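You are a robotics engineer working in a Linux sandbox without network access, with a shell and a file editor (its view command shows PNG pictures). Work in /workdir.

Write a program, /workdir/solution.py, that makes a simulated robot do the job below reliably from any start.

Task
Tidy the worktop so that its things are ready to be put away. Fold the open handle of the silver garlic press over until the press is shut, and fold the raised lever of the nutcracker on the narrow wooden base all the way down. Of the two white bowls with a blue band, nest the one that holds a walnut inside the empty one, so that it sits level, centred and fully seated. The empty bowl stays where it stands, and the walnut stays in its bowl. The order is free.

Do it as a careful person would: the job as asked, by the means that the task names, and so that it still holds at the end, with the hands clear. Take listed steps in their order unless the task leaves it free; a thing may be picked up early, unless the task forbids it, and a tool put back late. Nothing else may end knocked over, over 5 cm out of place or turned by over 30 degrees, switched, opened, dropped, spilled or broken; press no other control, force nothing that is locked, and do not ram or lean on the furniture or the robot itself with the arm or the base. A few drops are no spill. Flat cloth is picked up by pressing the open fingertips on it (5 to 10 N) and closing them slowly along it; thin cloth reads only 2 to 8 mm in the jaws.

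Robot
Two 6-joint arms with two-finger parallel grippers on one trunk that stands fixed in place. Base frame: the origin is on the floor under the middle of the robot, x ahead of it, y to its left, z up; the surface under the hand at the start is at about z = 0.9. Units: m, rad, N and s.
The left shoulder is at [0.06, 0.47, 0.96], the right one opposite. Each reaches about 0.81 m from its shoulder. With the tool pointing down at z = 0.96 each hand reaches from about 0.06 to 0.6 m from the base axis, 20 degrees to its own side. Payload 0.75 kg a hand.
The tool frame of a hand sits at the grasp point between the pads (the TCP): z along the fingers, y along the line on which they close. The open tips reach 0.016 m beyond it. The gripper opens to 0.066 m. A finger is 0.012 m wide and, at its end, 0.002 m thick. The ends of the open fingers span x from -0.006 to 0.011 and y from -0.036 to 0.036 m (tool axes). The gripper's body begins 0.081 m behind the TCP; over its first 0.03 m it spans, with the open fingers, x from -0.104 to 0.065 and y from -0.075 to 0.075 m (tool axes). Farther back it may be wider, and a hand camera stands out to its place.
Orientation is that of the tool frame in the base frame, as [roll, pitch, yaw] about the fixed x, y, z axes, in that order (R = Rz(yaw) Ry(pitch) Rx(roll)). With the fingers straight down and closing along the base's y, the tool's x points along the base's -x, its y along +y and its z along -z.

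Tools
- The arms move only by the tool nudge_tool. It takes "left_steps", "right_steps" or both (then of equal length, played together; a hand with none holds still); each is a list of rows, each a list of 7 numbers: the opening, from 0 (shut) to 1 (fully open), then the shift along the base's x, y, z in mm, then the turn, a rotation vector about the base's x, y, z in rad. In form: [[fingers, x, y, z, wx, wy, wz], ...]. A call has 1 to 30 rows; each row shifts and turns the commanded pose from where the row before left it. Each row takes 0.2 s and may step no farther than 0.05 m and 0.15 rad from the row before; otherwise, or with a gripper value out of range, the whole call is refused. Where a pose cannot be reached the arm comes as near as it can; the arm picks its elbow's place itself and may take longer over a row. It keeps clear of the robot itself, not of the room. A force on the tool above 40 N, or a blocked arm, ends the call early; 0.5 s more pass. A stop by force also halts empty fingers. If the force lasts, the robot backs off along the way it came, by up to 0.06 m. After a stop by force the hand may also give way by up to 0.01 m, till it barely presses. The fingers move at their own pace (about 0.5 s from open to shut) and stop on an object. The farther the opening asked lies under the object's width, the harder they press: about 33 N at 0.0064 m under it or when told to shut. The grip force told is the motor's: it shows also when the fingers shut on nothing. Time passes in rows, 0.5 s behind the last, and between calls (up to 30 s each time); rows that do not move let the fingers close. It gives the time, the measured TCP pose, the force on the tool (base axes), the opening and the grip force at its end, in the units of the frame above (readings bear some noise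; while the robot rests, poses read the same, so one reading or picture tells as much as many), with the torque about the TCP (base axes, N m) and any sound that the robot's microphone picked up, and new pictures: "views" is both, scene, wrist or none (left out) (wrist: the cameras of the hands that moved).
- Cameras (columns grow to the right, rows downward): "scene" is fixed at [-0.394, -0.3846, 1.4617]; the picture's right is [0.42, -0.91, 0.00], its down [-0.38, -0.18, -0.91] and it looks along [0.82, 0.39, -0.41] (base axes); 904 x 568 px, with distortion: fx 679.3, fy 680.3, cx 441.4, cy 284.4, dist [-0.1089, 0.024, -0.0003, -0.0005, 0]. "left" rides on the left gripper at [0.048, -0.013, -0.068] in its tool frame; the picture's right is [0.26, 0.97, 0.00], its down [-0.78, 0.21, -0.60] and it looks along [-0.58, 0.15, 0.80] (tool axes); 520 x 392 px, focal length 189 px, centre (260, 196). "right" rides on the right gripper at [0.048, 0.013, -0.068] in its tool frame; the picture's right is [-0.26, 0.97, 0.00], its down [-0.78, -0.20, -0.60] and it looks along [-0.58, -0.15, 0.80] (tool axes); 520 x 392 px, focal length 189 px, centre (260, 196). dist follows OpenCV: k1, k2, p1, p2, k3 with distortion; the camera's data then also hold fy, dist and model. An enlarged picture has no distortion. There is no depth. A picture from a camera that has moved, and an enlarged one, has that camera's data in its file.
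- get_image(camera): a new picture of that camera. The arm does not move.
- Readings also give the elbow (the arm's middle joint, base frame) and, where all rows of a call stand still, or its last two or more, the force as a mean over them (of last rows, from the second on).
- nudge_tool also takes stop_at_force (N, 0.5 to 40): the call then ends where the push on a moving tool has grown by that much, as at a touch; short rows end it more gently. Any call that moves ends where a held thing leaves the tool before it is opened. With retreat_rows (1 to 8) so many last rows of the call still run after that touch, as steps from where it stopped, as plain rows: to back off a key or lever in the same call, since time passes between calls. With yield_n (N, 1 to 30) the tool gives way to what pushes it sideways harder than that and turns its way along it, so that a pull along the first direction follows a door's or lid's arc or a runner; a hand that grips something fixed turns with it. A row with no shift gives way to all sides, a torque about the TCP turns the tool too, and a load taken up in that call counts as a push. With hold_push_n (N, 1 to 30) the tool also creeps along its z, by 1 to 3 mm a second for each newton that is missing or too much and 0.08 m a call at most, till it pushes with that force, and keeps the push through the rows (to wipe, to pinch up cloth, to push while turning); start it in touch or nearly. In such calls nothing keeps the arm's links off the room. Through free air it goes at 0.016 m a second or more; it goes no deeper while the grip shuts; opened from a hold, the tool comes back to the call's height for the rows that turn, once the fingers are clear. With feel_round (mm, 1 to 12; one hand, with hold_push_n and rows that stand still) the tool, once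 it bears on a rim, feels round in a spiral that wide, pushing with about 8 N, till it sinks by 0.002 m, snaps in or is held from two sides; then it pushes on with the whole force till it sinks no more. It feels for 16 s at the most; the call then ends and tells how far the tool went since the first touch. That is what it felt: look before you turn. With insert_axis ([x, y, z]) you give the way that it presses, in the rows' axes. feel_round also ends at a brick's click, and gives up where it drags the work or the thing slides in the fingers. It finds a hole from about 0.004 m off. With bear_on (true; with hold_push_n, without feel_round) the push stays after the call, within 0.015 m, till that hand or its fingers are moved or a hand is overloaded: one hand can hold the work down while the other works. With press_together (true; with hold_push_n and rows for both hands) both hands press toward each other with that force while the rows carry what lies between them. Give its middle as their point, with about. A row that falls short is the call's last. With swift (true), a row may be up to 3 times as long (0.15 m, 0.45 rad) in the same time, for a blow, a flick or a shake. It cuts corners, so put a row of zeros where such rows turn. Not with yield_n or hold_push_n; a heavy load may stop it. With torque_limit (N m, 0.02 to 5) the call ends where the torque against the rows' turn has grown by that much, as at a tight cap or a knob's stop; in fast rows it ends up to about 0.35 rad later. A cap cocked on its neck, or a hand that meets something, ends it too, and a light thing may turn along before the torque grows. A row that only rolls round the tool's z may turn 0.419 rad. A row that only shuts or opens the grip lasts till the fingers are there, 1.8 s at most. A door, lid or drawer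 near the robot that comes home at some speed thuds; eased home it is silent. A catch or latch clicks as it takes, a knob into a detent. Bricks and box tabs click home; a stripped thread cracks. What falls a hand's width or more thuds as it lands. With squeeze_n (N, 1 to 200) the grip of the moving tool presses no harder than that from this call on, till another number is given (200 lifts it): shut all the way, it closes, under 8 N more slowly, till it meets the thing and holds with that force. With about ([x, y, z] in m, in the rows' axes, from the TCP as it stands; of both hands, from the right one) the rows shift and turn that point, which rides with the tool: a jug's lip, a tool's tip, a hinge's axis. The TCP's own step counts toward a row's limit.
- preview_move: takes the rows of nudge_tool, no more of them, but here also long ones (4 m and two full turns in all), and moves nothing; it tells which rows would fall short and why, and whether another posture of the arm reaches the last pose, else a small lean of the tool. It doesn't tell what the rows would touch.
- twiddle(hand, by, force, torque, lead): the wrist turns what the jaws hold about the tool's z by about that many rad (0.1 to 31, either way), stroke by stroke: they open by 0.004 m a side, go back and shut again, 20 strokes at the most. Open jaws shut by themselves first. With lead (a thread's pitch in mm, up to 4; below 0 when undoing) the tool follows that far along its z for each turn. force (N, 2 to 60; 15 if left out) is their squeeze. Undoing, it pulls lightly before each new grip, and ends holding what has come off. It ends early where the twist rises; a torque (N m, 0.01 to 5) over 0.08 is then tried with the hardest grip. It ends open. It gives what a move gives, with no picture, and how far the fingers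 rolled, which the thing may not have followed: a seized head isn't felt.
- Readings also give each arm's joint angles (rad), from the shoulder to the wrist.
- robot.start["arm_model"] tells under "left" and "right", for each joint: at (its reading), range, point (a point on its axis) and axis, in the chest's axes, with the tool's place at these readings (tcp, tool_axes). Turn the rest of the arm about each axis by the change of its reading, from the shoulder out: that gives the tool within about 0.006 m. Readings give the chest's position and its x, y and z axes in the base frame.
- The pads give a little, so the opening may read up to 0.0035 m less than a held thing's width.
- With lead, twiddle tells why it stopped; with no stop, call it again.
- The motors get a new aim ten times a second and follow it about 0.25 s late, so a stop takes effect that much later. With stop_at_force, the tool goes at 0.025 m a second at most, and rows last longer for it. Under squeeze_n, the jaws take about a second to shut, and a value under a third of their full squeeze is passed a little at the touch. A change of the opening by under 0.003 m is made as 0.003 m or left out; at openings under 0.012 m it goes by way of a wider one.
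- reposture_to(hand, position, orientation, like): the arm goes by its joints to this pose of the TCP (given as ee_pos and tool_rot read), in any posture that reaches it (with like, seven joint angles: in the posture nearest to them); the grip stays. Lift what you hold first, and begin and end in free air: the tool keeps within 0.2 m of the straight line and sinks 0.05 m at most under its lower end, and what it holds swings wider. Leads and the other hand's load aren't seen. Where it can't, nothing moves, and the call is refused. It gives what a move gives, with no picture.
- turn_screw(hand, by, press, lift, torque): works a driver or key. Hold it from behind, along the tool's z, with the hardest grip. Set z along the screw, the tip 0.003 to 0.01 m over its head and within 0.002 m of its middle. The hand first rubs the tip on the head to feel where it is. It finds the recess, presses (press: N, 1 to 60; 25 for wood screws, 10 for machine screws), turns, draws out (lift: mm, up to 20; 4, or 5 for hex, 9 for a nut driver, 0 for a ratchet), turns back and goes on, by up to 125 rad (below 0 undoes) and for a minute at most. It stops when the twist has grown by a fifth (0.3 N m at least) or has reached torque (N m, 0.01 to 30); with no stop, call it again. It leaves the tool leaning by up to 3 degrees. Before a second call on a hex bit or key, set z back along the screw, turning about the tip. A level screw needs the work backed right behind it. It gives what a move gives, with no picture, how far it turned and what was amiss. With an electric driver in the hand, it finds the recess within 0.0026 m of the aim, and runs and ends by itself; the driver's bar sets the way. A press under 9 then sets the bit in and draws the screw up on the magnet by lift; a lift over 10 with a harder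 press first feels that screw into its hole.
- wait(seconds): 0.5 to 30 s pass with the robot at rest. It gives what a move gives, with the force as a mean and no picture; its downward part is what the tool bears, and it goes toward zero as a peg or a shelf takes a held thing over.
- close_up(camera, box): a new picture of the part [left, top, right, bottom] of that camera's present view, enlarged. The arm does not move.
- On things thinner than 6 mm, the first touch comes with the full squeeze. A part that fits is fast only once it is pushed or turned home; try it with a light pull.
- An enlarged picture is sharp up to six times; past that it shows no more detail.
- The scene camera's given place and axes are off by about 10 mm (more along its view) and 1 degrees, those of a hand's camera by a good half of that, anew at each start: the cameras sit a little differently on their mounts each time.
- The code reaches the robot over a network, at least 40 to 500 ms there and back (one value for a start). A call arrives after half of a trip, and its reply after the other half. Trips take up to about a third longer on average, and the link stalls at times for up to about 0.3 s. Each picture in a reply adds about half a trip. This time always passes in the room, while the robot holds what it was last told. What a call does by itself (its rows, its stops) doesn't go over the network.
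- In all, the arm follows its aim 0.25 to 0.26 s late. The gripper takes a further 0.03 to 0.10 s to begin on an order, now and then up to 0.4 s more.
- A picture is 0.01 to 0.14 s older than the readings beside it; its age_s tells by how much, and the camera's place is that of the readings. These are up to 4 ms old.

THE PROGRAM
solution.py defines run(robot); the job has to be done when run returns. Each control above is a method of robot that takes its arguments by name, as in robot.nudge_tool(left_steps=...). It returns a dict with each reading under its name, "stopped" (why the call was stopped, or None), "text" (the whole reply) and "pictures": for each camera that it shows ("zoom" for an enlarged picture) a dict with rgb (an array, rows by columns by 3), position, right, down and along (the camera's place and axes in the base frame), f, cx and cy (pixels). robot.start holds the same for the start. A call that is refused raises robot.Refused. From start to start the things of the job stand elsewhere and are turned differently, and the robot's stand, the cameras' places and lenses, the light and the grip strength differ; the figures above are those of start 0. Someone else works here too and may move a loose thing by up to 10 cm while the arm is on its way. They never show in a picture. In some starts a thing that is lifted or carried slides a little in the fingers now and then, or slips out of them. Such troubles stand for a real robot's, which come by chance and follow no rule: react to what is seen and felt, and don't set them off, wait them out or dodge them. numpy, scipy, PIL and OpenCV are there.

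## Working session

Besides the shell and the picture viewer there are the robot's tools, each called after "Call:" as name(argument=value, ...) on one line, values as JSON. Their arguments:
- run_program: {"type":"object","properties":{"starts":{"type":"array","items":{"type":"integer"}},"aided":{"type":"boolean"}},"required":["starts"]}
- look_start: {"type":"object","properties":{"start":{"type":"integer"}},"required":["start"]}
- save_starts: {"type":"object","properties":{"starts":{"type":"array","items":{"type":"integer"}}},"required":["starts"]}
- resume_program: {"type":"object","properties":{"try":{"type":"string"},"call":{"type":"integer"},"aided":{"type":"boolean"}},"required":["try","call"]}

Start 0 reads:
time_s: 0.0
left_ee_pos: [0.3005, 0.4697, 1.1573]
left_tool_rot: [3.14, -0.009, -3.14]
left_contact_force: [0.3, -0.6, 0.2]
left_wrist_torque: [-0.01, 0.04, -0.01]
left_grip_width: 0.0661
left_grip_force: 0.0
left_joint angles: [0.002, -0.335, 0.0, 1.587, -0.002, 1.901, 0.002]
left_elbow: [0.0179, 0.4698, 1.263]
right_ee_pos: [0.3007, -0.4699, 1.1579]
right_tool_rot: [3.14, -0.009, 3.14]
right_contact_force: [0.0, 0.3, 0.0]
right_wrist_torque: [-0.03, -0.03, 0.05]
right_grip_width: 0.0661
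right_grip_force: 0.0
right_joint angles: [0.0, -0.335, 0.0, 1.585, 0.002, 1.901, 0.0]
right_elbow: [0.018, -0.47, 1.2629]
chest position: [0.0001, 0.0, 0.9602]
chest axes: [[1.0, 0.0, 0.0], [0.0, 1.0, 0.0], [0.0, 0.0, 1.0]]
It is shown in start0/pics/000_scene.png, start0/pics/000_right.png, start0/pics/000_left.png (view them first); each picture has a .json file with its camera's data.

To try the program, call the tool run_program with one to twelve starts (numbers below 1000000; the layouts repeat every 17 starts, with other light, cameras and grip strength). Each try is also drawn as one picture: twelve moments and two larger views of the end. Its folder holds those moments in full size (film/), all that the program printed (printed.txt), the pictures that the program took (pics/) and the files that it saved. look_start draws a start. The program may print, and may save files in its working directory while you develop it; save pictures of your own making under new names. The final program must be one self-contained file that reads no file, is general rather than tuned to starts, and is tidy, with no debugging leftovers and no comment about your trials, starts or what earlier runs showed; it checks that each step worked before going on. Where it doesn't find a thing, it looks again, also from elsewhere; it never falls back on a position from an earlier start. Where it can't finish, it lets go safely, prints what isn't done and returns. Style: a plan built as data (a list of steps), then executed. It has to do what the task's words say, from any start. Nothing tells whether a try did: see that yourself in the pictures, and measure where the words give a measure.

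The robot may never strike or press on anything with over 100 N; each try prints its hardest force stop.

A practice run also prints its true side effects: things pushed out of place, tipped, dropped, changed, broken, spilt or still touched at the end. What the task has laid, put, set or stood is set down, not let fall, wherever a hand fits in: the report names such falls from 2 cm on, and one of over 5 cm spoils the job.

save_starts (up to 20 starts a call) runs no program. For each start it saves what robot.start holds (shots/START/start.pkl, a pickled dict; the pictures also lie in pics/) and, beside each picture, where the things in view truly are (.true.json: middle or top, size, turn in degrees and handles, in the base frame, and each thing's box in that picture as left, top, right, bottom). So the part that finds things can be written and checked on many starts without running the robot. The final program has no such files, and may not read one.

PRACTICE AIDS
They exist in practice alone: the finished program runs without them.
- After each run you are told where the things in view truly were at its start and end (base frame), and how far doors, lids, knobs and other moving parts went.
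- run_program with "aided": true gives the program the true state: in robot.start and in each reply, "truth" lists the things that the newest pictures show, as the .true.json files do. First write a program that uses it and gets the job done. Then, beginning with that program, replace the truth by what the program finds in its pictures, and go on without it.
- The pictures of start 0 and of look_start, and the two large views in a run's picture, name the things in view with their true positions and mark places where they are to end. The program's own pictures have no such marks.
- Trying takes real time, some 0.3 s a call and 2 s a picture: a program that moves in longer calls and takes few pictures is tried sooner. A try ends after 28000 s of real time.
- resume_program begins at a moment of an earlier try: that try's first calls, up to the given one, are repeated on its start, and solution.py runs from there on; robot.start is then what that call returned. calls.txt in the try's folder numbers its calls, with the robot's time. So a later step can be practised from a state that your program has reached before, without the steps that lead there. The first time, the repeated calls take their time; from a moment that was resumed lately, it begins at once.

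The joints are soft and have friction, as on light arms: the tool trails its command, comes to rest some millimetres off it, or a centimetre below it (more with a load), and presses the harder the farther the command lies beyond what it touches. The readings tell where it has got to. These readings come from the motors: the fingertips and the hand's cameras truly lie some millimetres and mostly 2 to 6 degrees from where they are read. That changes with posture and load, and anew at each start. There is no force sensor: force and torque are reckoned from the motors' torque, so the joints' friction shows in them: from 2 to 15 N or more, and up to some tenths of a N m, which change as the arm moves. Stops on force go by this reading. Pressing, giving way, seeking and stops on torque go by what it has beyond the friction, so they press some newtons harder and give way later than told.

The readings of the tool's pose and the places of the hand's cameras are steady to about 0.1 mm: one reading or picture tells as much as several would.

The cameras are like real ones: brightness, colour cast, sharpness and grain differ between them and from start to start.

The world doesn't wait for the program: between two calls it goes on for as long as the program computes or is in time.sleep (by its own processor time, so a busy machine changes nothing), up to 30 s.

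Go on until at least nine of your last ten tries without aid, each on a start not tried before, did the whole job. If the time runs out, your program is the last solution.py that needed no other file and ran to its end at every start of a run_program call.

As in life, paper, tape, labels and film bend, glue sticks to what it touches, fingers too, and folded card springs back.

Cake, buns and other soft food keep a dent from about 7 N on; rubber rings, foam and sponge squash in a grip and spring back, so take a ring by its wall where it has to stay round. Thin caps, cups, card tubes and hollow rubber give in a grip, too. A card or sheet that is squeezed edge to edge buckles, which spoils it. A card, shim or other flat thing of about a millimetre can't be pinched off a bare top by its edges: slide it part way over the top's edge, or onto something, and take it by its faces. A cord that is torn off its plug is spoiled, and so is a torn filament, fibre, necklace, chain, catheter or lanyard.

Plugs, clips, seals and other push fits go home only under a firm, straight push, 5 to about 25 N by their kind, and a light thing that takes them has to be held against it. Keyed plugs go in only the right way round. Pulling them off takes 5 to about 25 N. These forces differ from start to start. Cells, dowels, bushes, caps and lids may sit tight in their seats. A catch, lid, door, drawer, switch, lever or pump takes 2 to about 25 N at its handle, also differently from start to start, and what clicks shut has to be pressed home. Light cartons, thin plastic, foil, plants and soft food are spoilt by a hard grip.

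```bash
cd /workdir; ls -laR . | head -50; cat start0/pics/*.json; nproc; free -g; python3 -c "import cv2, scipy, numpy; print(cv2.__version__, scipy.__version__, numpy.__version__)"; pip list 2>/dev/null
```

```text
.:
total 16
drwxr-xr-x  4 agent agent 4096 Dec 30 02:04 .
drwxr-xr-x 22 root  root  4096 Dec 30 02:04 ..
drwxr-xr-x  2 agent agent 4096 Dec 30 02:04 pics
drwxr-xr-x  3 agent agent 4096 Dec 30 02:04 start0

./pics:
total 8
drwxr-xr-x 2 agent agent 4096 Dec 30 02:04 .
drwxr-xr-x 4 agent agent 4096 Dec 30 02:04 ..

./start0:
total 12
drwxr-xr-x 3 agent agent 4096 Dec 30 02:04 .
drwxr-xr-x 4 agent agent 4096 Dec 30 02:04 ..
drwxr-xr-x 2 agent agent 4096 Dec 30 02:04 pics

./start0/pics:
total 1476
drwxr-xr-x 2 agent agent   4096 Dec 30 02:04 .
drwxr-xr-x 3 agent agent   4096 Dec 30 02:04 ..
-rw-r--r-- 1 agent agent    196 Jan  1  1970 000_left.json
-rw-r--r-- 1 agent agent 317393 Jan  1  1970 000_left.png
-rw-r--r-- 1 agent agent    198 Jan  1  1970 000_right.json
-rw-r--r-- 1 agent agent 358231 Jan  1  1970 000_right.png
-rw-r--r-- 1 agent agent    277 Jan  1  1970 000_scene.json
-rw-r--r-- 1 agent agent 808876 Jan  1  1970 000_scene.png
{"position": [0.2522, 0.4568, 1.2258], "right": [-0.256, 0.9667, 0.0036], "down": [0.7804, 0.2045, 0.5908], "along": [0.5705, 0.1541, -0.8068], "f": 189.3, "cx": 260.0, "cy": 196.0, "age_s": 0.02}{"position": [0.2538, -0.4571, 1.227], "right": [0.2587, 0.966, -0.0006], "down": [0.7793, -0.2083, 0.591], "along": [0.5708, -0.1533, -0.8066], "f": 189.3, "cx": 260.0, "cy": 196.0, "age_s": 0.026}{"position": [-0.394, -0.3846, 1.4617], "right": [0.4249, -0.9053, 0.0], "down": [-0.3751, -0.176, -0.9101], "along": [0.8239, 0.3867, -0.4143], "f": 679.3, "cx": 441.4, "cy": 284.4, "fy": 680.3, "dist": [-0.1089, 0.024, -0.0003, -0.0005, 0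], "model": "radial", "age_s": 0.033}2
               total        used        free      shared  buff/cache   available
Mem:               3           0           3           0           0           3
Swap:              0           0           0
4.12.0 1.16.1 2.3.5
```

View /workdir/start0/pics/000_scene.png

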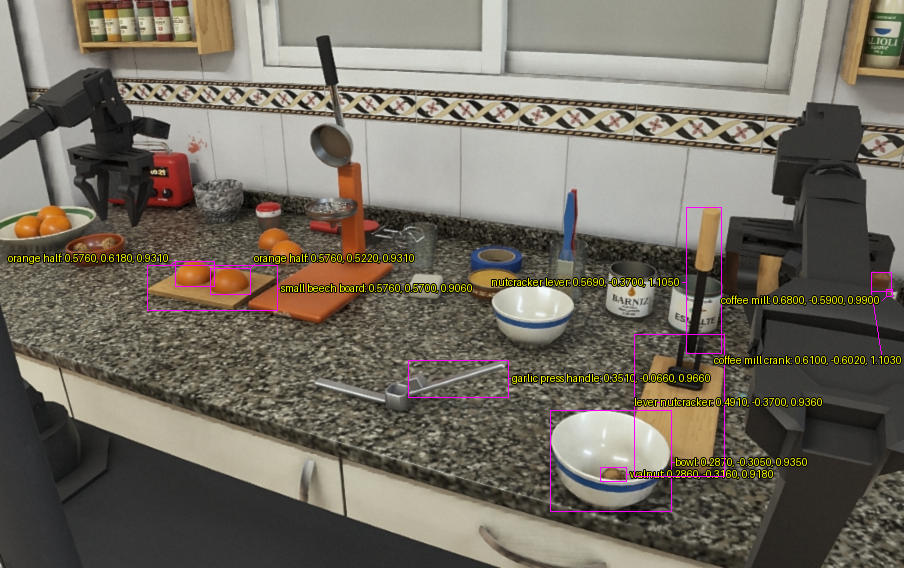

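View /workdir/start0/pics/000_right.png

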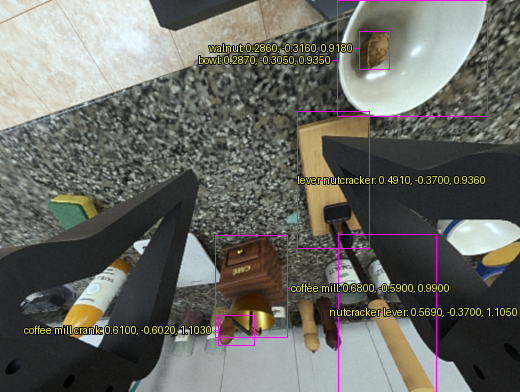

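View /workdir/start0/pics/000_left.png

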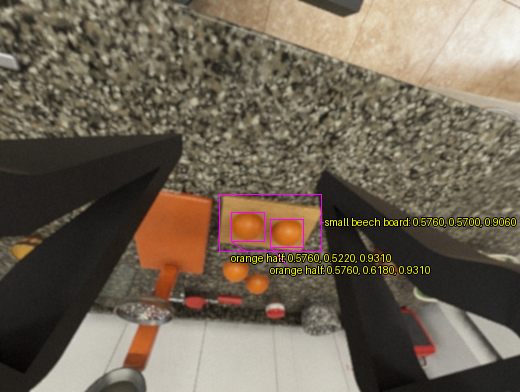

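Call:
save_starts(starts=[0,1,2,3,4,5,6,7,8,9,10,11,12,13,14,15,16])

```text
shots/0: start.pkl, pics/000_scene.true.json, pics/000_right.true.json, pics/000_left.true.json
shots/1: start.pkl, pics/000_scene.true.json, pics/000_right.true.json, pics/000_left.true.json
shots/2: start.pkl, pics/000_scene.true.json, pics/000_right.true.json, pics/000_left.true.json
shots/3: start.pkl, pics/000_scene.true.json, pics/000_right.true.json, pics/000_left.true.json
shots/4: start.pkl, pics/000_scene.true.json, pics/000_right.true.json, pics/000_left.true.json
shots/5: start.pkl, pics/000_scene.true.json, pics/000_right.true.json, pics/000_left.true.json
shots/6: start.pkl, pics/000_scene.true.json, pics/000_right.true.json, pics/000_left.true.json
shots/7: start.pkl, pics/000_scene.true.json, pics/000_right.true.json, pics/000_left.true.json
shots/8: start.pkl, pics/000_scene.true.json, pics/000_right.true.json, pics/000_left.true.json
shots/9: start.pkl, pics/000_scene.true.json, pics/000_right.true.json, pics/000_left.true.json
shots/10: start.pkl, pics/000_scene.true.json, pics/000_right.true.json, pics/000_left.true.json
shots/11: start.pkl, pics/000_scene.true.json, pics/000_right.true.json, pics/000_left.true.json
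shots/12: start.pkl, pics/000_scene.true.json, pics/000_right.true.json, pics/000_left.true.json
shots/13: start.pkl, pics/000_scene.true.json, pics/000_right.true.json, pics/000_left.true.json
shots/14: start.pkl, pics/000_scene.true.json, pics/000_right.true.json, pics/000_left.true.json
shots/15: start.pkl, pics/000_scene.true.json, pics/000_right.true.json, pics/000_left.true.json
shots/16: start.pkl, pics/000_scene.true.json, pics/000_right.true.json, pics/000_left.true.json
```

```bash
cd /workdir; ls -R shots | head -30
```

```text
shots:
0
1
10
11
12
13
14
15
16
2
3
4
5
6
7
8
9

shots/0:
pics
start.pkl

shots/0/pics:
000_left.json
000_left.png
000_left.true.json
000_right.json
000_right.png
000_right.true.json
```

```bash
cd /workdir; cat shots/0/pics/000_scene.true.json; echo; cat shots/0/pics/000_right.true.json; echo; python3 -c "
import pickle
d=pickle.load(open('shots/0/start.pkl','rb'))
for k,v in d.items():
    if k=='pictures':
        for c,p in v.items(): print(c,{a:(b if a!='rgb' else b.shape) for a,b in p.items()})
    else: print(k,repr(v))
"
```

```text
{"time_s": 0.0, "things": [{"name": "garlic press handle", "centre": [0.351, -0.066, 0.966], "handles": [[0.351, -0.123, 0.996]], "moves": "turns", "axis": [1.0, 0.0, 0.0], "pivot": [0.351, -0.005, 0.931], "now": 150.0, "shut_open": [0.0, 150.0], "box": [408, 360, 508, 397]}, {"name": "nutcracker lever", "centre": [0.569, -0.37, 1.105], "handles": [[0.56, -0.37, 1.157]], "moves": "turns", "axis": [0.0, -1.0, 0.0], "pivot": [0.594, -0.37, 0.962], "now": -79.9, "shut_open": [-80.0, 7.0], "box": [686, 207, 721, 353]}, {"name": "bowl", "centre": [0.287, -0.305, 0.935], "size": [0.14, 0.14, 0.071], "yaw": -90.0, "tilt": 0, "foot_top_z": [0.9, 0.971], "box": [550, 410, 671, 511]}, {"name": "walnut", "centre":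 [0.286, -0.316, 0.918], "size": [0.033, 0.038, 0.033], "yaw": -91.0, "tilt": 43, "foot_top_z": [0.894, 0.942], "box": [600, 467, 626, 481]}, {"name": "lever nutcracker", "centre": [0.491, -0.37, 0.936], "size": [0.11, 0.26, 0.072], "yaw": -90.0, "tilt": 0, "foot_top_z": [0.9, 0.972], "box": [634, 334, 724, 476]}, {"name": "coffee mill crank", "centre": [0.61, -0.602, 1.103], "handles": [[0.596, -0.605, 1.11]], "moves": "turns", "axis": [0.0, 0.0, -1.0], "pivot": [0.68, -0.59, 1.085], "now": 0.0, "shut_open": [0.0, 360.0], "box": [871, 272, 891, 291]}, {"name": "orange half", "centre": [0.576, 0.522, 0.931], "size": [0.078, 0.078, 0.038], "yaw": -50.0, "tilt": 0, "foot_top_z": [0.912, 0.95], "box": [210, 268, 250, 294]}, {"name": "small beech board", "centre": [0.576, 0.57, 0.906], "size": [0.22, 0.15, 0.012], "yaw": -87.0, "tilt": 0, "foot_top_z": [0.9, 0.912], "box": [147, 265, 277, 310]}, {"name": "orange half", "centre": [0.576, 0.618, 0.931], "size": [0.078, 0.078, 0.038], "yaw": -90.0, "tilt": 0, "foot_top_z": [0.912, 0.95], "box": [175, 261, 214, 286]}, {"name": "coffee mill", "centre": [0.68, -0.59, 0.99], "size": [0.13, 0.13, 0.18], "yaw": -80.0, "tilt": 0, "foot_top_z": [0.9, 1.08], "box": [886, 289, 892, 296]}]}
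{"time_s": 0.0, "things": [{"name": "garlic press handle", "centre": [0.351, -0.066, 0.966], "handles": [[0.351, -0.123, 0.996]], "moves": "turns", "axis": [1.0, 0.0, 0.0], "pivot": [0.351, -0.005, 0.931], "now": 150.0, "shut_open": [0.0, 150.0]}, {"name": "nutcracker lever", "centre": [0.569, -0.37, 1.105], "handles": [[0.56, -0.37, 1.157]], "moves": "turns", "axis": [0.0, -1.0, 0.0], "pivot": [0.594, -0.37, 0.962], "now": -79.9, "shut_open": [-80.0, 7.0], "box": [338, 234, 436, 392]}, {"name": "bowl", "centre": [0.287, -0.305, 0.935], "size": [0.14, 0.14, 0.071], "yaw": -90.0, "tilt": 0, "foot_top_z": [0.9, 0.971], "box": [337, 0, 487, 116]}, {"name": "walnut", "centre": [0.286, -0.316, 0.918], "size": [0.033, 0.038, 0.033], "yaw": -91.0, "tilt": 43, "foot_top_z": [0.894, 0.942], "box": [359, 31, 389, 69]}, {"name": "lever nutcracker", "centre": [0.491, -0.37, 0.936], "size": [0.11, 0.26, 0.072], "yaw": -90.0, "tilt": 0, "foot_top_z": [0.9, 0.972], "box": [297, 111, 369, 248]}, {"name": "coffee mill crank", "centre": [0.61, -0.602, 1.103], "handles": [[0.596, -0.605, 1.11]], "moves": "turns", "axis": [0.0, 0.0, -1.0], "pivot": [0.68, -0.59, 1.085], "now": 0.0, "shut_open": [0.0, 360.0], "box": [218, 315, 254, 345]}, {"name": "orange half", "centre": [0.576, 0.522, 0.931], "size": [0.078, 0.078, 0.038], "yaw": -50.0, "tilt": 0, "foot_top_z": [0.912, 0.95]}, {"name": "small beech board", "centre": [0.576, 0.57, 0.906], "size": [0.22, 0.15, 0.012], "yaw": -87.0, "tilt": 0, "foot_top_z": [0.9, 0.912]}, {"name": "orange half", "centre": [0.576, 0.618, 0.931], "size": [0.078, 0.078, 0.038], "yaw": -90.0, "tilt": 0, "foot_top_z": [0.912, 0.95]}, {"name": "coffee mill", "centre": [0.68, -0.59, 0.99], "size": [0.13, 0.13, 0.18], "yaw": -80.0, "tilt": 0, "foot_top_z": [0.9, 1.08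], "box": [215, 235, 287, 337]}]}
stopped None
text 'time_s: 0.0\nleft_ee_pos: [0.3005, 0.4697, 1.1573]\nleft_tool_rot: [3.14, -0.009, -3.14]\nleft_contact_force: [0.3, -0.6, 0.2]\nleft_wrist_torque: [-0.01, 0.04, -0.01]\nleft_grip_width: 0.0661\nleft_grip_force: 0.0\nleft_joint angles: [0.002, -0.335, 0.0, 1.587, -0.002, 1.901, 0.002]\nleft_elbow: [0.0179, 0.4698, 1.263]\nright_ee_pos: [0.3007, -0.4699, 1.1579]\nright_tool_rot: [3.14, -0.009, 3.14]\nright_contact_force: [0.0, 0.3, 0.0]\nright_wrist_torque: [-0.03, -0.03, 0.05]\nright_grip_width: 0.0661\nright_grip_force: 0.0\nright_joint angles: [0.0, -0.335, 0.0, 1.585, 0.002, 1.901, 0.0]\nright_elbow: [0.018, -0.47, 1.2629]\nchest position: [0.0001, 0.0, 0.9602]\nchest axes: [[1.0, 0.0, 0.0], [0.0, 1.0, 0.0], [0.0, 0.0, 1.0]]'
time_s 0.0
left_ee_pos [0.3005, 0.4697, 1.1573]
left_tool_rot [3.14, -0.009, -3.14]
left_contact_force [0.3, -0.6, 0.2]
left_wrist_torque [-0.01, 0.04, -0.01]
left_grip_width 0.0661
left_grip_force 0.0
left_joint angles [0.002, -0.335, 0.0, 1.587, -0.002, 1.901, 0.002]
left_elbow [0.0179, 0.4698, 1.263]
right_ee_pos [0.3007, -0.4699, 1.1579]
right_tool_rot [3.14, -0.009, 3.14]
right_contact_force [0.0, 0.3, 0.0]
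right_wrist_torque [-0.03, -0.03, 0.05]
right_grip_width 0.0661
right_grip_force 0.0
right_joint angles [0.0, -0.335, 0.0, 1.585, 0.002, 1.901, 0.0]
right_elbow [0.018, -0.47, 1.2629]
chest position [0.0001, 0.0, 0.9602]
chest axes [[1.0, 0.0, 0.0], [0.0, 1.0, 0.0], [0.0, 0.0, 1.0]]
scene {'position': array([-0.394 , -0.3846,  1.4617]), 'right': array([ 0.4249, -0.9053,  0.    ]), 'down': array([-0.3751, -0.176 , -0.9101]), 'along': array([ 0.8239,  0.3867, -0.4143]), 'f': 679.3, 'cx': 441.4, 'cy': 284.4, 'fy': 680.3, 'dist': array([-0.1089,  0.024 , -0.0003, -0.0005,  0.    ]), 'model': 'radial', 'age_s': 0.033, 'rgb': (568, 904, 3)}
right {'position': array([ 0.2538, -0.4571,  1.227 ]), 'right': array([ 2.587e-01,  9.660e-01, -6.000e-04]), 'down': array([ 0.7793, -0.2083,  0.591 ]), 'along': array([ 0.5708, -0.1533, -0.8066]), 'f': 189.3, 'cx': 260.0, 'cy': 196.0, 'age_s': 0.026, 'rgb': (392, 520, 3)}
left {'position': array([0.2522, 0.4568, 1.2258]), 'right': array([-0.256 ,  0.9667,  0.0036]), 'down': array([0.7804, 0.2045, 0.5908]), 'along': array([ 0.5705,  0.1541, -0.8068]), 'f': 189.3, 'cx': 260.0, 'cy': 196.0, 'age_s': 0.02, 'rgb': (392, 520, 3)}
arm_model {'left': {'at': [0.00209, -0.33528, 0.0, 1.5865, -0.00157, 1.90014, 0.00244], 'range': [[-3.05433, 3.05433], [-1.81514, 1.22173], [0.0, 0.0], [0.03491, 3.10669], [-3.05433, 3.05433], [-1.8326, 2.19911], [-3.05433, 3.05433]], 'point': [[0.06, 0.47, -0.0481], [0.06, 0.47, 0.0], [0.06, 0.47, 0.0], [0.0175, 0.4701, 0.3029], [0.2074, 0.4697, 0.3657], [0.3023, 0.4695, 0.3971], [0.3013, 0.4696, 0.2924]], 'axis': [[0.0, 0.0, -1.0], [0.0021, 1.0, 0.0], [0.0, 0.0, 0.0], [0.0021, 1.0, 0.0], [-0.9494, 0.002, -0.3141], [0.0016, 1.0, 0.0014], [0.0098, -0.0014, 1.0]], 'slides': [False, False, False, False, False, False, False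], 'tcp': [0.3005, 0.4698, 0.1974], 'tool_axes': [[-1.0, -0.0016, 0.009], [-0.0016, 1.0, 0.0014], [-0.009, 0.0014, -1.0]]}, 'right': {'at': [-0.00035, -0.3351, 0.0, 1.58458, 0.00105, 1.90101, 0.00035], 'range': [[-3.05433, 3.05433], [-1.81514, 1.22173], [0.0, 0.0], [0.03491, 3.10669], [-3.05433, 3.05433], [-1.8326, 2.19911], [-3.05433, 3.05433]], 'point': [[0.06, -0.47, -0.048], [0.06, -0.47, 0.0], [0.06, -0.47, 0.0], [0.0176, -0.47, 0.3029], [0.2074, -0.4701, 0.366], [0.3022, -0.4701, 0.3976], [0.3013, -0.47, 0.2929]], 'axis': [[0.0, 0.0, 1.0], [0.0004, 1.0, 0.0], [0.0, 0.0, 0.0], [0.0004, 1.0, 0.0], [0.9489, -0.0004, 0.3157], [0.0, 1.0, 0.0011], [-0.009, 0.0011, -1.0]], 'slides': [False, False, False, False, False, False, False], 'tcp': [0.3005, -0.4699, 0.1979], 'tool_axes': [[-1.0, 0.0012, 0.0082], [0.0012, 1.0, 0.0011], [-0.0082, 0.0011, -1.0]]}}
```

```bash
cd /workdir; python3 - <<'E'
import json,pickle
for s in range(17):
    t=json.load(open(f'shots/{s}/pics/000_scene.true.json'))['things']
    d=pickle.load(open(f'shots/{s}/start.pkl','rb'))
    sc=d['pictures']['scene']
    print('==',s,sc['position'],sc['along'],sc['f'],sc['rgb'].shape,d['left_ee_pos'],d['right_ee_pos'])
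    for x in t:
        if any(k in x['name'] for k in('garlic','nutcr','bowl','walnut')):
            print('   ',{k:v for k,v in x.items() if k not in('moves','shut_open','foot_top_z')})
    print('   others:',[ (x['name'],x['centre'][:2]) for x in t if not any(k in x['name'] for k in('garlic','nutcr','bowl','walnut'))])
E
python3 - <<'E'
import cv2,numpy as np
for k,rng in enumerate([range(0,6),range(6,12),range(12,17)]):
    ims=[]
    for s in rng:
        im=cv2.imread(f'/workdir/shots/{s}/pics/000_scene.png'); im=cv2.resize(im,(904,568))
        cv2.putText(im,str(s),(10,40),0,1.3,(0,0,255),3); ims.append(im)
    while len(ims)<6: ims.append(np.zeros_like(ims[0]))
    cv2.imwrite(f'/workdir/m{k}.png',np.vstack([np.hstack(ims[i:i+2]) for i in (0,2,4)]))
E
```

```text
== 0 [-0.394  -0.3846  1.4617] [ 0.8239  0.3867 -0.4143] 679.3 (568, 904, 3) [0.3005, 0.4697, 1.1573] [0.3007, -0.4699, 1.1579]
    {'name': 'garlic press handle', 'centre': [0.351, -0.066, 0.966], 'handles': [[0.351, -0.123, 0.996]], 'axis': [1.0, 0.0, 0.0], 'pivot': [0.351, -0.005, 0.931], 'now': 150.0, 'box': [408, 360, 508, 397]}
    {'name': 'nutcracker lever', 'centre': [0.569, -0.37, 1.105], 'handles': [[0.56, -0.37, 1.157]], 'axis': [0.0, -1.0, 0.0], 'pivot': [0.594, -0.37, 0.962], 'now': -79.9, 'box': [686, 207, 721, 353]}
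    {'name': 'bowl', 'centre': [0.287, -0.305, 0.935], 'size': [0.14, 0.14, 0.071], 'yaw': -90.0, 'tilt': 0, 'box': [550, 410, 671, 511]}
    {'name': 'walnut', 'centre': [0.286, -0.316, 0.918], 'size': [0.033, 0.038, 0.033], 'yaw': -91.0, 'tilt': 43, 'box': [600, 467, 626, 481]}
    {'name': 'lever nutcracker', 'centre': [0.491, -0.37, 0.936], 'size': [0.11, 0.26, 0.072], 'yaw': -90.0, 'tilt': 0, 'box': [634, 334, 724, 476]}
   others: [('coffee mill crank', [0.61, -0.602]), ('orange half', [0.576, 0.522]), ('small beech board', [0.576, 0.57]), ('orange half', [0.576, 0.618]), ('coffee mill', [0.68, -0.59])]
== 1 [0.8431 0.7887 1.4151] [-0.5147 -0.805  -0.295 ] 709.6 (568, 904, 3) [0.3003, 0.4703, 1.1582] [0.3001, -0.4703, 1.158]
    {'name': 'garlic press handle', 'centre': [0.49, -0.012, 0.966], 'handles': [[0.49, -0.069, 0.996]], 'axis': [1.0, 0.0, 0.0], 'pivot': [0.49, 0.049, 0.931], 'now': 150.0, 'box': [307, 347, 365, 445]}
    {'name': 'nutcracker lever', 'centre': [0.708, -0.316, 1.105], 'handles': [[0.699, -0.316, 1.157]], 'axis': [0.0, -1.0, 0.0], 'pivot': [0.733, -0.316, 0.962], 'now': -79.9, 'box': [107, 212, 127, 360]}
    {'name': 'bowl', 'centre': [0.427, -0.251, 0.935], 'size': [0.14, 0.14, 0.071], 'yaw': -90.0, 'tilt': 0, 'box': [268, 318, 352, 380]}
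    {'name': 'walnut', 'centre': [0.426, -0.262, 0.918], 'size': [0.033, 0.038, 0.033], 'yaw': -91.0, 'tilt': 43}
    {'name': 'lever nutcracker', 'centre': [0.63, -0.316, 0.936], 'size': [0.11, 0.26, 0.072], 'yaw': -90.0, 'tilt': 0, 'box': [93, 345, 268, 418]}
   others: [('coffee mill crank', [0.71, -0.502])]
== 2 [0.529  0.8868 1.3297] [-0.1603 -0.9608 -0.2263] 709.6 (568, 904, 3) [0.3002, 0.4702, 1.1576] [0.3003, -0.4701, 1.1581]
    {'name': 'garlic press handle', 'centre': [0.44, 0.047, 0.966], 'handles': [[0.44, -0.01, 0.996]], 'axis': [1.0, 0.0, 0.0], 'pivot': [0.44, 0.108, 0.931], 'now': 150.0, 'box': [386, 361, 413, 465]}
    {'name': 'nutcracker lever', 'centre': [0.658, -0.257, 1.105], 'handles': [[0.649, -0.257, 1.157]], 'axis': [0.0, -1.0, 0.0], 'pivot': [0.683, -0.257, 0.962], 'now': -79.9, 'box': [228, 211, 257, 350]}
    {'name': 'bowl', 'centre': [0.377, -0.192, 0.935], 'size': [0.14, 0.14, 0.071], 'yaw': -90.0, 'tilt': 0, 'box': [378, 340, 465, 402]}
    {'name': 'walnut', 'centre': [0.376, -0.203, 0.918], 'size': [0.033, 0.038, 0.033], 'yaw': -91.0, 'tilt': 43}
    {'name': 'garlic press', 'centre': [0.44, 0.192, 0.914], 'size': [0.162, 0.032, 0.028], 'yaw': -90.0, 'tilt': 0, 'box': [393, 466, 434, 564]}
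    {'name': 'lever nutcracker', 'centre': [0.58, -0.257, 0.936], 'size': [0.11, 0.26, 0.072], 'yaw': -90.0, 'tilt': 0, 'box': [217, 343, 376, 398]}
   others: [('coffee mill crank', [0.66, -0.452]), ('sponge', [0.48, -0.78])]
== 3 [0.7942 0.7626 1.3353] [-0.544  -0.8029 -0.2436] 709.6 (568, 904, 3) [0.3006, 0.4703, 1.1577] [0.3003, -0.4701, 1.1583]
    {'name': 'garlic press handle', 'centre': [0.39, 0.0, 0.966], 'handles': [[0.39, -0.057, 0.996]], 'axis': [1.0, 0.0, 0.0], 'pivot': [0.39, 0.061, 0.931], 'now': 150.0, 'box': [316, 345, 381, 443]}
    {'name': 'nutcracker lever', 'centre': [0.608, -0.304, 1.105], 'handles': [[0.599, -0.304, 1.157]], 'axis': [0.0, -1.0, 0.0], 'pivot': [0.633, -0.304, 0.962], 'now': -79.9, 'box': [105, 210, 128, 366]}
    {'name': 'bowl', 'centre': [0.327, -0.239, 0.935], 'size': [0.14, 0.14, 0.071], 'yaw': -90.0, 'tilt': 0, 'box': [271, 323, 358, 386]}
    {'name': 'bowl', 'top': [0.507, 0.038, 0.904], 'size': [0.056, 0.056], 'yaw': -104.0}
    {'name': 'walnut', 'centre': [0.326, -0.25, 0.918], 'size': [0.033, 0.038, 0.033], 'yaw': -91.0, 'tilt': 43}
    {'name': 'lever nutcracker', 'centre': [0.53, -0.304, 0.936], 'size': [0.11, 0.26, 0.072], 'yaw': -90.0, 'tilt': 0, 'box': [89, 353, 272, 425]}
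    {'name': 'garlic press', 'centre': [0.39, 0.145, 0.914], 'size': [0.162, 0.032, 0.028], 'yaw': -90.0, 'tilt': 0, 'box': [369, 441, 460, 521]}
   others: [('coffee mill crank', [0.61, -0.502]), ('orange half', [0.615, 0.588]), ('coffee mill', [0.68, -0.49]), ('small beech board', [0.615, 0.636]), ('coffee mill drawer', [0.67, -0.492]), ('orange half', [0.615, 0.684])]
== 4 [0.5752 1.1478 1.6479] [-0.1562 -0.9045 -0.3968] 709.6 (568, 904, 3) [0.3004, 0.4698, 1.1582] [0.3001, -0.4697, 1.1581]
    {'name': 'garlic press handle', 'centre': [0.44, 0.027, 0.966], 'handles': [[0.44, -0.03, 0.996]], 'axis': [1.0, 0.0, 0.0], 'pivot': [0.44, 0.088, 0.931], 'now': 150.0, 'box': [395, 333, 413, 411]}
    {'name': 'nutcracker lever', 'centre': [0.658, -0.277, 1.105], 'handles': [[0.649, -0.277, 1.157]], 'axis': [0.0, -1.0, 0.0], 'pivot': [0.683, -0.277, 0.962], 'now': -79.9, 'box': [276, 209, 296, 310]}
    {'name': 'bowl', 'centre': [0.377, -0.212, 0.935], 'size': [0.14, 0.14, 0.071], 'yaw': -90.0, 'tilt': 0, 'box': [388, 301, 453, 351]}
    {'name': 'walnut', 'centre': [0.376, -0.223, 0.918], 'size': [0.033, 0.038, 0.033], 'yaw': -91.0, 'tilt': 43}
    {'name': 'lever nutcracker', 'centre': [0.58, -0.277, 0.936], 'size': [0.11, 0.26, 0.072], 'yaw': -90.0, 'tilt': 0, 'box': [266, 304, 386, 345]}
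    {'name': 'garlic press', 'centre': [0.44, 0.172, 0.914], 'size': [0.162, 0.032, 0.028], 'yaw': -90.0, 'tilt': 0, 'box': [400, 412, 427, 482]}
   others: [('coffee mill crank', [0.66, -0.452]), ('sponge', [0.48, -0.78])]
== 5 [0.7235 0.7911 1.381 ] [-0.4664 -0.8356 -0.2901] 709.6 (568, 904, 3) [0.3004, 0.4698, 1.1578] [0.3007, -0.4706, 1.1581]
    {'name': 'garlic press handle', 'centre': [0.39, 0.077, 0.966], 'handles': [[0.39, 0.02, 0.996]], 'axis': [1.0, 0.0, 0.0], 'pivot': [0.39, 0.138, 0.931], 'now': 150.0, 'box': [369, 367, 433, 477]}
    {'name': 'nutcracker lever', 'centre': [0.608, -0.227, 1.105], 'handles': [[0.599, -0.227, 1.157]], 'axis': [0.0, -1.0, 0.0], 'pivot': [0.633, -0.227, 0.962], 'now': -79.9, 'box': [155, 220, 178, 379]}
    {'name': 'bowl', 'centre': [0.327, -0.162, 0.935], 'size': [0.14, 0.14, 0.071], 'yaw': -90.0, 'tilt': 0, 'box': [325, 334, 416, 402]}
    {'name': 'garlic press', 'centre': [0.39, 0.222, 0.914], 'size': [0.162, 0.032, 0.028], 'yaw': -90.0, 'tilt': 0, 'box': [420, 475, 513, 576]}
    {'name': 'walnut', 'centre': [0.326, -0.173, 0.918], 'size': [0.033, 0.038, 0.033], 'yaw': -91.0, 'tilt': 43}
    {'name': 'lever nutcracker', 'centre': [0.53, -0.227, 0.936], 'size': [0.11, 0.26, 0.072], 'yaw': -90.0, 'tilt': 0, 'box': [140, 363, 326, 440]}
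   others: [('coffee mill crank', [0.61, -0.402]), ('sponge', [0.43, -0.73]), ('kitchen scale tare button', [0.564, -0.645]), ('coffee mill', [0.68, -0.39]), ('orange half', [0.615, 0.665]), ('coffee mill drawer', [0.67, -0.392]), ('kitchen scale', [0.65, -0.59])]
== 6 [0.4658 1.2302 1.4193] [-0.0767 -0.966  -0.2471] 709.6 (568, 904, 3) [0.3006, 0.4701, 1.1583] [0.3007, -0.4699, 1.1586]
    {'name': 'garlic press handle', 'centre': [0.44, 0.155, 0.966], 'handles': [[0.44, 0.098, 0.996]], 'axis': [1.0, 0.0, 0.0], 'pivot': [0.44, 0.216, 0.931], 'now': 150.0, 'box': [394, 348, 407, 429]}
    {'name': 'nutcracker lever', 'centre': [0.658, -0.149, 1.105], 'handles': [[0.649, -0.149, 1.157]], 'axis': [0.0, -1.0, 0.0], 'pivot': [0.683, -0.149, 0.962], 'now': -79.9, 'box': [275, 225, 298, 335]}
    {'name': 'bowl', 'centre': [0.377, -0.084, 0.935], 'size': [0.14, 0.14, 0.071], 'yaw': -90.0, 'tilt': 0, 'box': [393, 331, 464, 382]}
    {'name': 'garlic press', 'centre': [0.44, 0.3, 0.914], 'size': [0.162, 0.032, 0.028], 'yaw': -90.0, 'tilt': 0, 'box': [392, 430, 414, 499]}
   others: [('sponge', [0.48, -0.68]), ('coffee mill crank', [0.66, -0.352])]
== 7 [0.8093 0.8036 1.2996] [-0.5178 -0.8198 -0.2444] 658.0 (568, 904, 3) [0.3003, 0.4698, 1.1581] [0.3002, -0.4703, 1.1586]
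    {'name': 'garlic press handle', 'centre': [0.44, 0.077, 0.966], 'handles': [[0.44, 0.02, 0.996]], 'axis': [1.0, 0.0, 0.0], 'pivot': [0.44, 0.138, 0.931], 'now': 150.0, 'box': [363, 333, 426, 428]}
    {'name': 'nutcracker lever', 'centre': [0.658, -0.227, 1.105], 'handles': [[0.649, -0.227, 1.157]], 'axis': [0.0, -1.0, 0.0], 'pivot': [0.683, -0.227, 0.962], 'now': -79.9, 'box': [158, 202, 181, 352]}
    {'name': 'bowl', 'centre': [0.377, -0.162, 0.935], 'size': [0.14, 0.14, 0.071], 'yaw': -90.0, 'tilt': 0, 'box': [319, 314, 402, 374]}
    {'name': 'garlic press', 'centre': [0.44, 0.222, 0.914], 'size': [0.162, 0.032, 0.028], 'yaw': -90.0, 'tilt': 0, 'box': [414, 426, 507, 509]}
    {'name': 'walnut', 'centre': [0.376, -0.173, 0.918], 'size': [0.033, 0.038, 0.033], 'yaw': -91.0, 'tilt': 43}
    {'name': 'lever nutcracker', 'centre': [0.58, -0.227, 0.936], 'size': [0.11, 0.26, 0.072], 'yaw': -90.0, 'tilt': 0, 'box': [143, 342, 319, 410]}
   others: [('coffee mill crank', [0.66, -0.402]), ('sponge', [0.48, -0.73]), ('kitchen scale tare button', [0.614, -0.645])]
== 8 [0.6281 1.1374 1.5898] [-0.2474 -0.8944 -0.3726] 709.6 (568, 904, 3) [0.3005, 0.47, 1.1581] [0.3002, -0.4702, 1.1581]
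    {'name': 'garlic press handle', 'centre': [0.39, 0.084, 0.966], 'handles': [[0.39, 0.027, 0.996]], 'axis': [1.0, 0.0, 0.0], 'pivot': [0.39, 0.145, 0.931], 'now': 150.0, 'box': [391, 349, 420, 432]}
    {'name': 'nutcracker lever', 'centre': [0.608, -0.22, 1.105], 'handles': [[0.599, -0.22, 1.157]], 'axis': [0.0, -1.0, 0.0], 'pivot': [0.633, -0.22, 0.962], 'now': -79.9, 'box': [252, 226, 270, 337]}
    {'name': 'bowl', 'centre': [0.327, -0.155, 0.935], 'size': [0.14, 0.14, 0.071], 'yaw': -90.0, 'tilt': 0, 'box': [376, 316, 445, 370]}
    {'name': 'bowl', 'top': [0.509, -0.024, 0.904], 'size': [0.056, 0.056], 'yaw': 123.0}
    {'name': 'garlic press', 'centre': [0.39, 0.229, 0.914], 'size': [0.162, 0.032, 0.028], 'yaw': -90.0, 'tilt': 0, 'box': [407, 433, 447, 508]}
    {'name': 'walnut', 'centre': [0.326, -0.166, 0.918], 'size': [0.033, 0.038, 0.033], 'yaw': -91.0, 'tilt': 43}
    {'name': 'lever nutcracker', 'centre': [0.53, -0.22, 0.936], 'size': [0.11, 0.26, 0.072], 'yaw': -90.0, 'tilt': 0, 'box': [244, 331, 375, 380]}
   others: [('coffee mill crank', [0.61, -0.402]), ('sponge', [0.43, -0.73]), ('kitchen scale tare button', [0.564, -0.645]), ('coffee mill', [0.68, -0.39]), ('orange half', [0.615, 0.672]), ('coffee mill drawer', [0.67, -0.392]), ('kitchen scale', [0.65, -0.59])]
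== 9 [0.519  0.8805 1.2995] [-0.2214 -0.9503 -0.2187] 709.6 (568, 904, 3) [0.3005, 0.4705, 1.1585] [0.3002, -0.4701, 1.1583]
    {'name': 'garlic press handle', 'centre': [0.372, 0.134, 0.966], 'handles': [[0.372, 0.077, 0.996]], 'axis': [1.0, 0.0, 0.0], 'pivot': [0.372, 0.195, 0.931], 'now': 150.0, 'box': [391, 371, 431, 490]}
    {'name': 'nutcracker lever', 'centre': [0.59, -0.17, 1.105], 'handles': [[0.581, -0.17, 1.157]], 'axis': [0.0, -1.0, 0.0], 'pivot': [0.615, -0.17, 0.962], 'now': -79.9, 'box': [208, 211, 237, 365]}
    {'name': 'bowl', 'centre': [0.309, -0.105, 0.935], 'size': [0.14, 0.14, 0.071], 'yaw': -90.0, 'tilt': 0, 'box': [376, 348, 471, 417]}
    {'name': 'garlic press', 'centre': [0.372, 0.279, 0.914], 'size': [0.162, 0.032, 0.028], 'yaw': -90.0, 'tilt': 0, 'box': [410, 491, 468, 591]}
    {'name': 'lever nutcracker', 'centre': [0.512, -0.17, 0.936], 'size': [0.11, 0.26, 0.072], 'yaw': -90.0, 'tilt': 0, 'box': [194, 359, 374, 421]}
   others: [('coffee mill crank', [0.61, -0.402]), ('sponge', [0.43, -0.73]), ('kitchen scale tare button', [0.564, -0.645]), ('coffee mill', [0.68, -0.39]), ('coffee mill drawer', [0.67, -0.392]), ('kitchen scale', [0.65, -0.59])]
== 10 [0.8319 0.8108 1.3655] [-0.5048 -0.8279 -0.2445] 709.6 (568, 904, 3) [0.3006, 0.4702, 1.1581] [0.3006, -0.47, 1.1581]
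    {'name': 'garlic press handle', 'centre': [0.49, -0.006, 0.966], 'handles': [[0.49, -0.063, 0.996]], 'axis': [1.0, 0.0, 0.0], 'pivot': [0.49, 0.055, 0.931], 'now': 150.0, 'box': [320, 371, 377, 469]}
    {'name': 'nutcracker lever', 'centre': [0.708, -0.31, 1.105], 'handles': [[0.699, -0.31, 1.157]], 'axis': [0.0, -1.0, 0.0], 'pivot': [0.733, -0.31, 0.962], 'now': -79.9, 'box': [122, 236, 146, 384]}
    {'name': 'bowl', 'centre': [0.427, -0.245, 0.935], 'size': [0.14, 0.14, 0.071], 'yaw': -90.0, 'tilt': 0, 'box': [283, 346, 369, 408]}
    {'name': 'walnut', 'centre': [0.426, -0.256, 0.918], 'size': [0.033, 0.038, 0.033], 'yaw': -91.0, 'tilt': 43}
    {'name': 'lever nutcracker', 'centre': [0.63, -0.31, 0.936], 'size': [0.11, 0.26, 0.072], 'yaw': -90.0, 'tilt': 0, 'box': [108, 373, 283, 442]}
   others: [('coffee mill crank', [0.71, -0.502])]
== 11 [0.563  1.2304 1.3178] [-0.175  -0.9743 -0.1418] 709.6 (568, 904, 3) [0.3005, 0.47, 1.1585] [0.3003, -0.4701, 1.1582]
    {'name': 'garlic press handle', 'centre': [0.39, -0.007, 0.966], 'handles': [[0.39, -0.064, 0.996]], 'axis': [1.0, 0.0, 0.0], 'pivot': [0.39, 0.054, 0.931], 'now': 150.0, 'box': [417, 350, 438, 417]}
    {'name': 'nutcracker lever', 'centre': [0.608, -0.311, 1.105], 'handles': [[0.599, -0.311, 1.157]], 'axis': [0.0, -1.0, 0.0], 'pivot': [0.633, -0.311, 0.962], 'now': -79.9, 'box': [295, 248, 319, 351]}
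    {'name': 'bowl', 'centre': [0.327, -0.246, 0.935], 'size': [0.14, 0.14, 0.071], 'yaw': -90.0, 'tilt': 0, 'box': [408, 345, 473, 388]}
    {'name': 'walnut', 'centre': [0.326, -0.257, 0.918], 'size': [0.033, 0.038, 0.033], 'yaw': -91.0, 'tilt': 43}
    {'name': 'lever nutcracker', 'centre': [0.53, -0.311, 0.936], 'size': [0.11, 0.26, 0.072], 'yaw': -90.0, 'tilt': 0, 'box': [290, 348, 406, 387]}
    {'name': 'garlic press', 'centre': [0.39, 0.138, 0.914], 'size': [0.162, 0.032, 0.028], 'yaw': -90.0, 'tilt': 0, 'box': [425, 417, 455, 467]}
   others: [('coffee mill crank', [0.61, -0.502]), ('orange half', [0.615, 0.581]), ('coffee mill', [0.68, -0.49]), ('small beech board', [0.615, 0.629]), ('coffee mill drawer', [0.67, -0.492]), ('orange half', [0.615, 0.677])]
== 12 [0.6673 1.1848 1.3889] [-0.2442 -0.942  -0.2303] 709.6 (568, 904, 3) [0.3004, 0.4705, 1.1578] [0.3003, -0.4701, 1.1582]
    {'name': 'garlic press handle', 'centre': [0.39, 0.086, 0.966], 'handles': [[0.39, 0.029, 0.996]], 'axis': [1.0, 0.0, 0.0], 'pivot': [0.39, 0.147, 0.931], 'now': 150.0, 'box': [424, 330, 455, 405]}
    {'name': 'nutcracker lever', 'centre': [0.608, -0.218, 1.105], 'handles': [[0.599, -0.218, 1.157]], 'axis': [0.0, -1.0, 0.0], 'pivot': [0.633, -0.218, 0.962], 'now': -79.9, 'box': [283, 221, 304, 332]}
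    {'name': 'bowl', 'centre': [0.327, -0.153, 0.935], 'size': [0.14, 0.14, 0.071], 'yaw': -90.0, 'tilt': 0, 'box': [405, 316, 474, 364]}
    {'name': 'garlic press', 'centre': [0.39, 0.231, 0.914], 'size': [0.162, 0.032, 0.028], 'yaw': -90.0, 'tilt': 0, 'box': [443, 405, 487, 466]}
    {'name': 'walnut', 'centre': [0.326, -0.164, 0.918], 'size': [0.033, 0.038, 0.033], 'yaw': -91.0, 'tilt': 43}
    {'name': 'lever nutcracker', 'centre': [0.53, -0.218, 0.936], 'size': [0.11, 0.26, 0.072], 'yaw': -90.0, 'tilt': 0, 'box': [274, 327, 405, 374]}
   others: [('coffee mill crank', [0.61, -0.402]), ('sponge', [0.43, -0.73]), ('kitchen scale tare button', [0.564, -0.645]), ('coffee mill', [0.68, -0.39]), ('coffee mill drawer', [0.67, -0.392]), ('orange half', [0.615, 0.674]), ('kitchen scale', [0.65, -0.59])]
== 13 [0.6429 0.8161 1.4064] [-0.3631 -0.8748 -0.3207] 709.6 (568, 904, 3) [0.2999, 0.4698, 1.1579] [0.3004, -0.4701, 1.1584]
    {'name': 'garlic press handle', 'centre': [0.39, 0.075, 0.966], 'handles': [[0.39, 0.018, 0.996]], 'axis': [1.0, 0.0, 0.0], 'pivot': [0.39, 0.136, 0.931], 'now': 150.0, 'box': [356, 361, 407, 474]}
    {'name': 'nutcracker lever', 'centre': [0.608, -0.229, 1.105], 'handles': [[0.599, -0.229, 1.157]], 'axis': [0.0, -1.0, 0.0], 'pivot': [0.633, -0.229, 0.962], 'now': -79.9, 'box': [159, 205, 183, 356]}
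    {'name': 'bowl', 'centre': [0.327, -0.164, 0.935], 'size': [0.14, 0.14, 0.071], 'yaw': -90.0, 'tilt': 0, 'box': [326, 323, 416, 391]}
    {'name': 'garlic press', 'centre': [0.39, 0.22, 0.914], 'size': [0.162, 0.032, 0.028], 'yaw': -90.0, 'tilt': 0, 'box': [392, 474, 466, 583]}
    {'name': 'walnut', 'centre': [0.326, -0.175, 0.918], 'size': [0.033, 0.038, 0.033], 'yaw': -91.0, 'tilt': 43}
    {'name': 'lever nutcracker', 'centre': [0.53, -0.229, 0.936], 'size': [0.11, 0.26, 0.072], 'yaw': -90.0, 'tilt': 0, 'box': [148, 347, 325, 415]}
   others: [('coffee mill crank', [0.61, -0.402]), ('sponge', [0.43, -0.73]), ('kitchen scale tare button', [0.564, -0.645]), ('orange half', [0.615, 0.663]), ('coffee mill', [0.68, -0.39]), ('coffee mill drawer', [0.67, -0.392]), ('kitchen scale', [0.65, -0.59])]
== 14 [0.5674 0.8557 1.3992] [-0.2359 -0.912  -0.3357] 662.8 (568, 904, 3) [0.3004, 0.4697, 1.1581] [0.3008, -0.4696, 1.1582]
    {'name': 'garlic press handle', 'centre': [0.421, 0.084, 0.966], 'handles': [[0.421, 0.027, 0.996]], 'axis': [1.0, 0.0, 0.0], 'pivot': [0.421, 0.145, 0.931], 'now': 150.0, 'box': [387, 331, 420, 435]}
    {'name': 'nutcracker lever', 'centre': [0.639, -0.22, 1.105], 'handles': [[0.63, -0.22, 1.157]], 'axis': [0.0, -1.0, 0.0], 'pivot': [0.664, -0.22, 0.962], 'now': -79.9, 'box': [227, 183, 249, 318]}
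    {'name': 'bowl', 'centre': [0.358, -0.155, 0.935], 'size': [0.14, 0.14, 0.071], 'yaw': -90.0, 'tilt': 0, 'box': [373, 300, 456, 362]}
    {'name': 'garlic press', 'centre': [0.421, 0.229, 0.914], 'size': [0.162, 0.032, 0.028], 'yaw': -90.0, 'tilt': 0, 'box': [403, 436, 453, 536]}
    {'name': 'walnut', 'centre': [0.357, -0.166, 0.918], 'size': [0.033, 0.038, 0.033], 'yaw': -91.0, 'tilt': 43}
    {'name': 'lever nutcracker', 'centre': [0.561, -0.22, 0.936], 'size': [0.11, 0.26, 0.072], 'yaw': -90.0, 'tilt': 0, 'box': [215, 311, 372, 368]}
   others: [('coffee mill crank', [0.66, -0.452]), ('sponge', [0.48, -0.78])]
== 15 [0.6167 0.8383 1.4278] [-0.294  -0.8906 -0.3471] 703.7 (568, 904, 3) [0.3007, 0.4699, 1.1579] [0.3007, -0.4701, 1.1582]
    {'name': 'garlic press handle', 'centre': [0.44, 0.084, 0.966], 'handles': [[0.44, 0.027, 0.996]], 'axis': [1.0, 0.0, 0.0], 'pivot': [0.44, 0.145, 0.931], 'now': 150.0, 'box': [366, 361, 409, 473]}
    {'name': 'nutcracker lever', 'centre': [0.658, -0.22, 1.105], 'handles': [[0.649, -0.22, 1.157]], 'axis': [0.0, -1.0, 0.0], 'pivot': [0.683, -0.22, 0.962], 'now': -79.9, 'box': [187, 207, 207, 351]}
    {'name': 'bowl', 'centre': [0.377, -0.155, 0.935], 'size': [0.14, 0.14, 0.071], 'yaw': -90.0, 'tilt': 0, 'box': [345, 321, 433, 388]}
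    {'name': 'garlic press', 'centre': [0.44, 0.229, 0.914], 'size': [0.162, 0.032, 0.028], 'yaw': -90.0, 'tilt': 0, 'box': [393, 473, 455, 582]}
    {'name': 'walnut', 'centre': [0.376, -0.166, 0.918], 'size': [0.033, 0.038, 0.033], 'yaw': -91.0, 'tilt': 43}
   others: [('coffee mill crank', [0.66, -0.402]), ('sponge', [0.48, -0.73]), ('kitchen scale tare button', [0.614, -0.645])]
== 16 [0.5309 0.8364 1.4668] [-0.1888 -0.892  -0.4107] 646.4 (568, 904, 3) [0.3007, 0.4702, 1.1581] [0.3003, -0.4698, 1.1589]
    {'name': 'garlic press handle', 'centre': [0.39, 0.135, 0.966], 'handles': [[0.39, 0.078, 0.996]], 'axis': [1.0, 0.0, 0.0], 'pivot': [0.39, 0.196, 0.931], 'now': 150.0, 'box': [432, 344, 468, 459]}
    {'name': 'nutcracker lever', 'centre': [0.608, -0.169, 1.105], 'handles': [[0.599, -0.169, 1.157]], 'axis': [0.0, -1.0, 0.0], 'pivot': [0.633, -0.169, 0.962], 'now': -79.9, 'box': [266, 187, 283, 322]}
    {'name': 'bowl', 'centre': [0.327, -0.104, 0.935], 'size': [0.14, 0.14, 0.071], 'yaw': -90.0, 'tilt': 0, 'box': [415, 296, 500, 363]}
    {'name': 'garlic press', 'centre': [0.39, 0.28, 0.914], 'size': [0.162, 0.032, 0.028], 'yaw': -90.0, 'tilt': 0, 'box': [451, 459, 505, 578]}
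    {'name': 'walnut', 'centre': [0.326, -0.115, 0.918], 'size': [0.033, 0.038, 0.033], 'yaw': -91.0, 'tilt': 43, 'box': [448, 329, 467, 335]}
   others: [('coffee mill crank', [0.61, -0.352]), ('sponge', [0.43, -0.68]), ('kitchen scale tare button', [0.564, -0.595]), ('washing-up liquid bottle flip cap', [0.629, -0.74]), ('kitchen scale', [0.65, -0.54]), ('coffee mill', [0.68, -0.34])]
```

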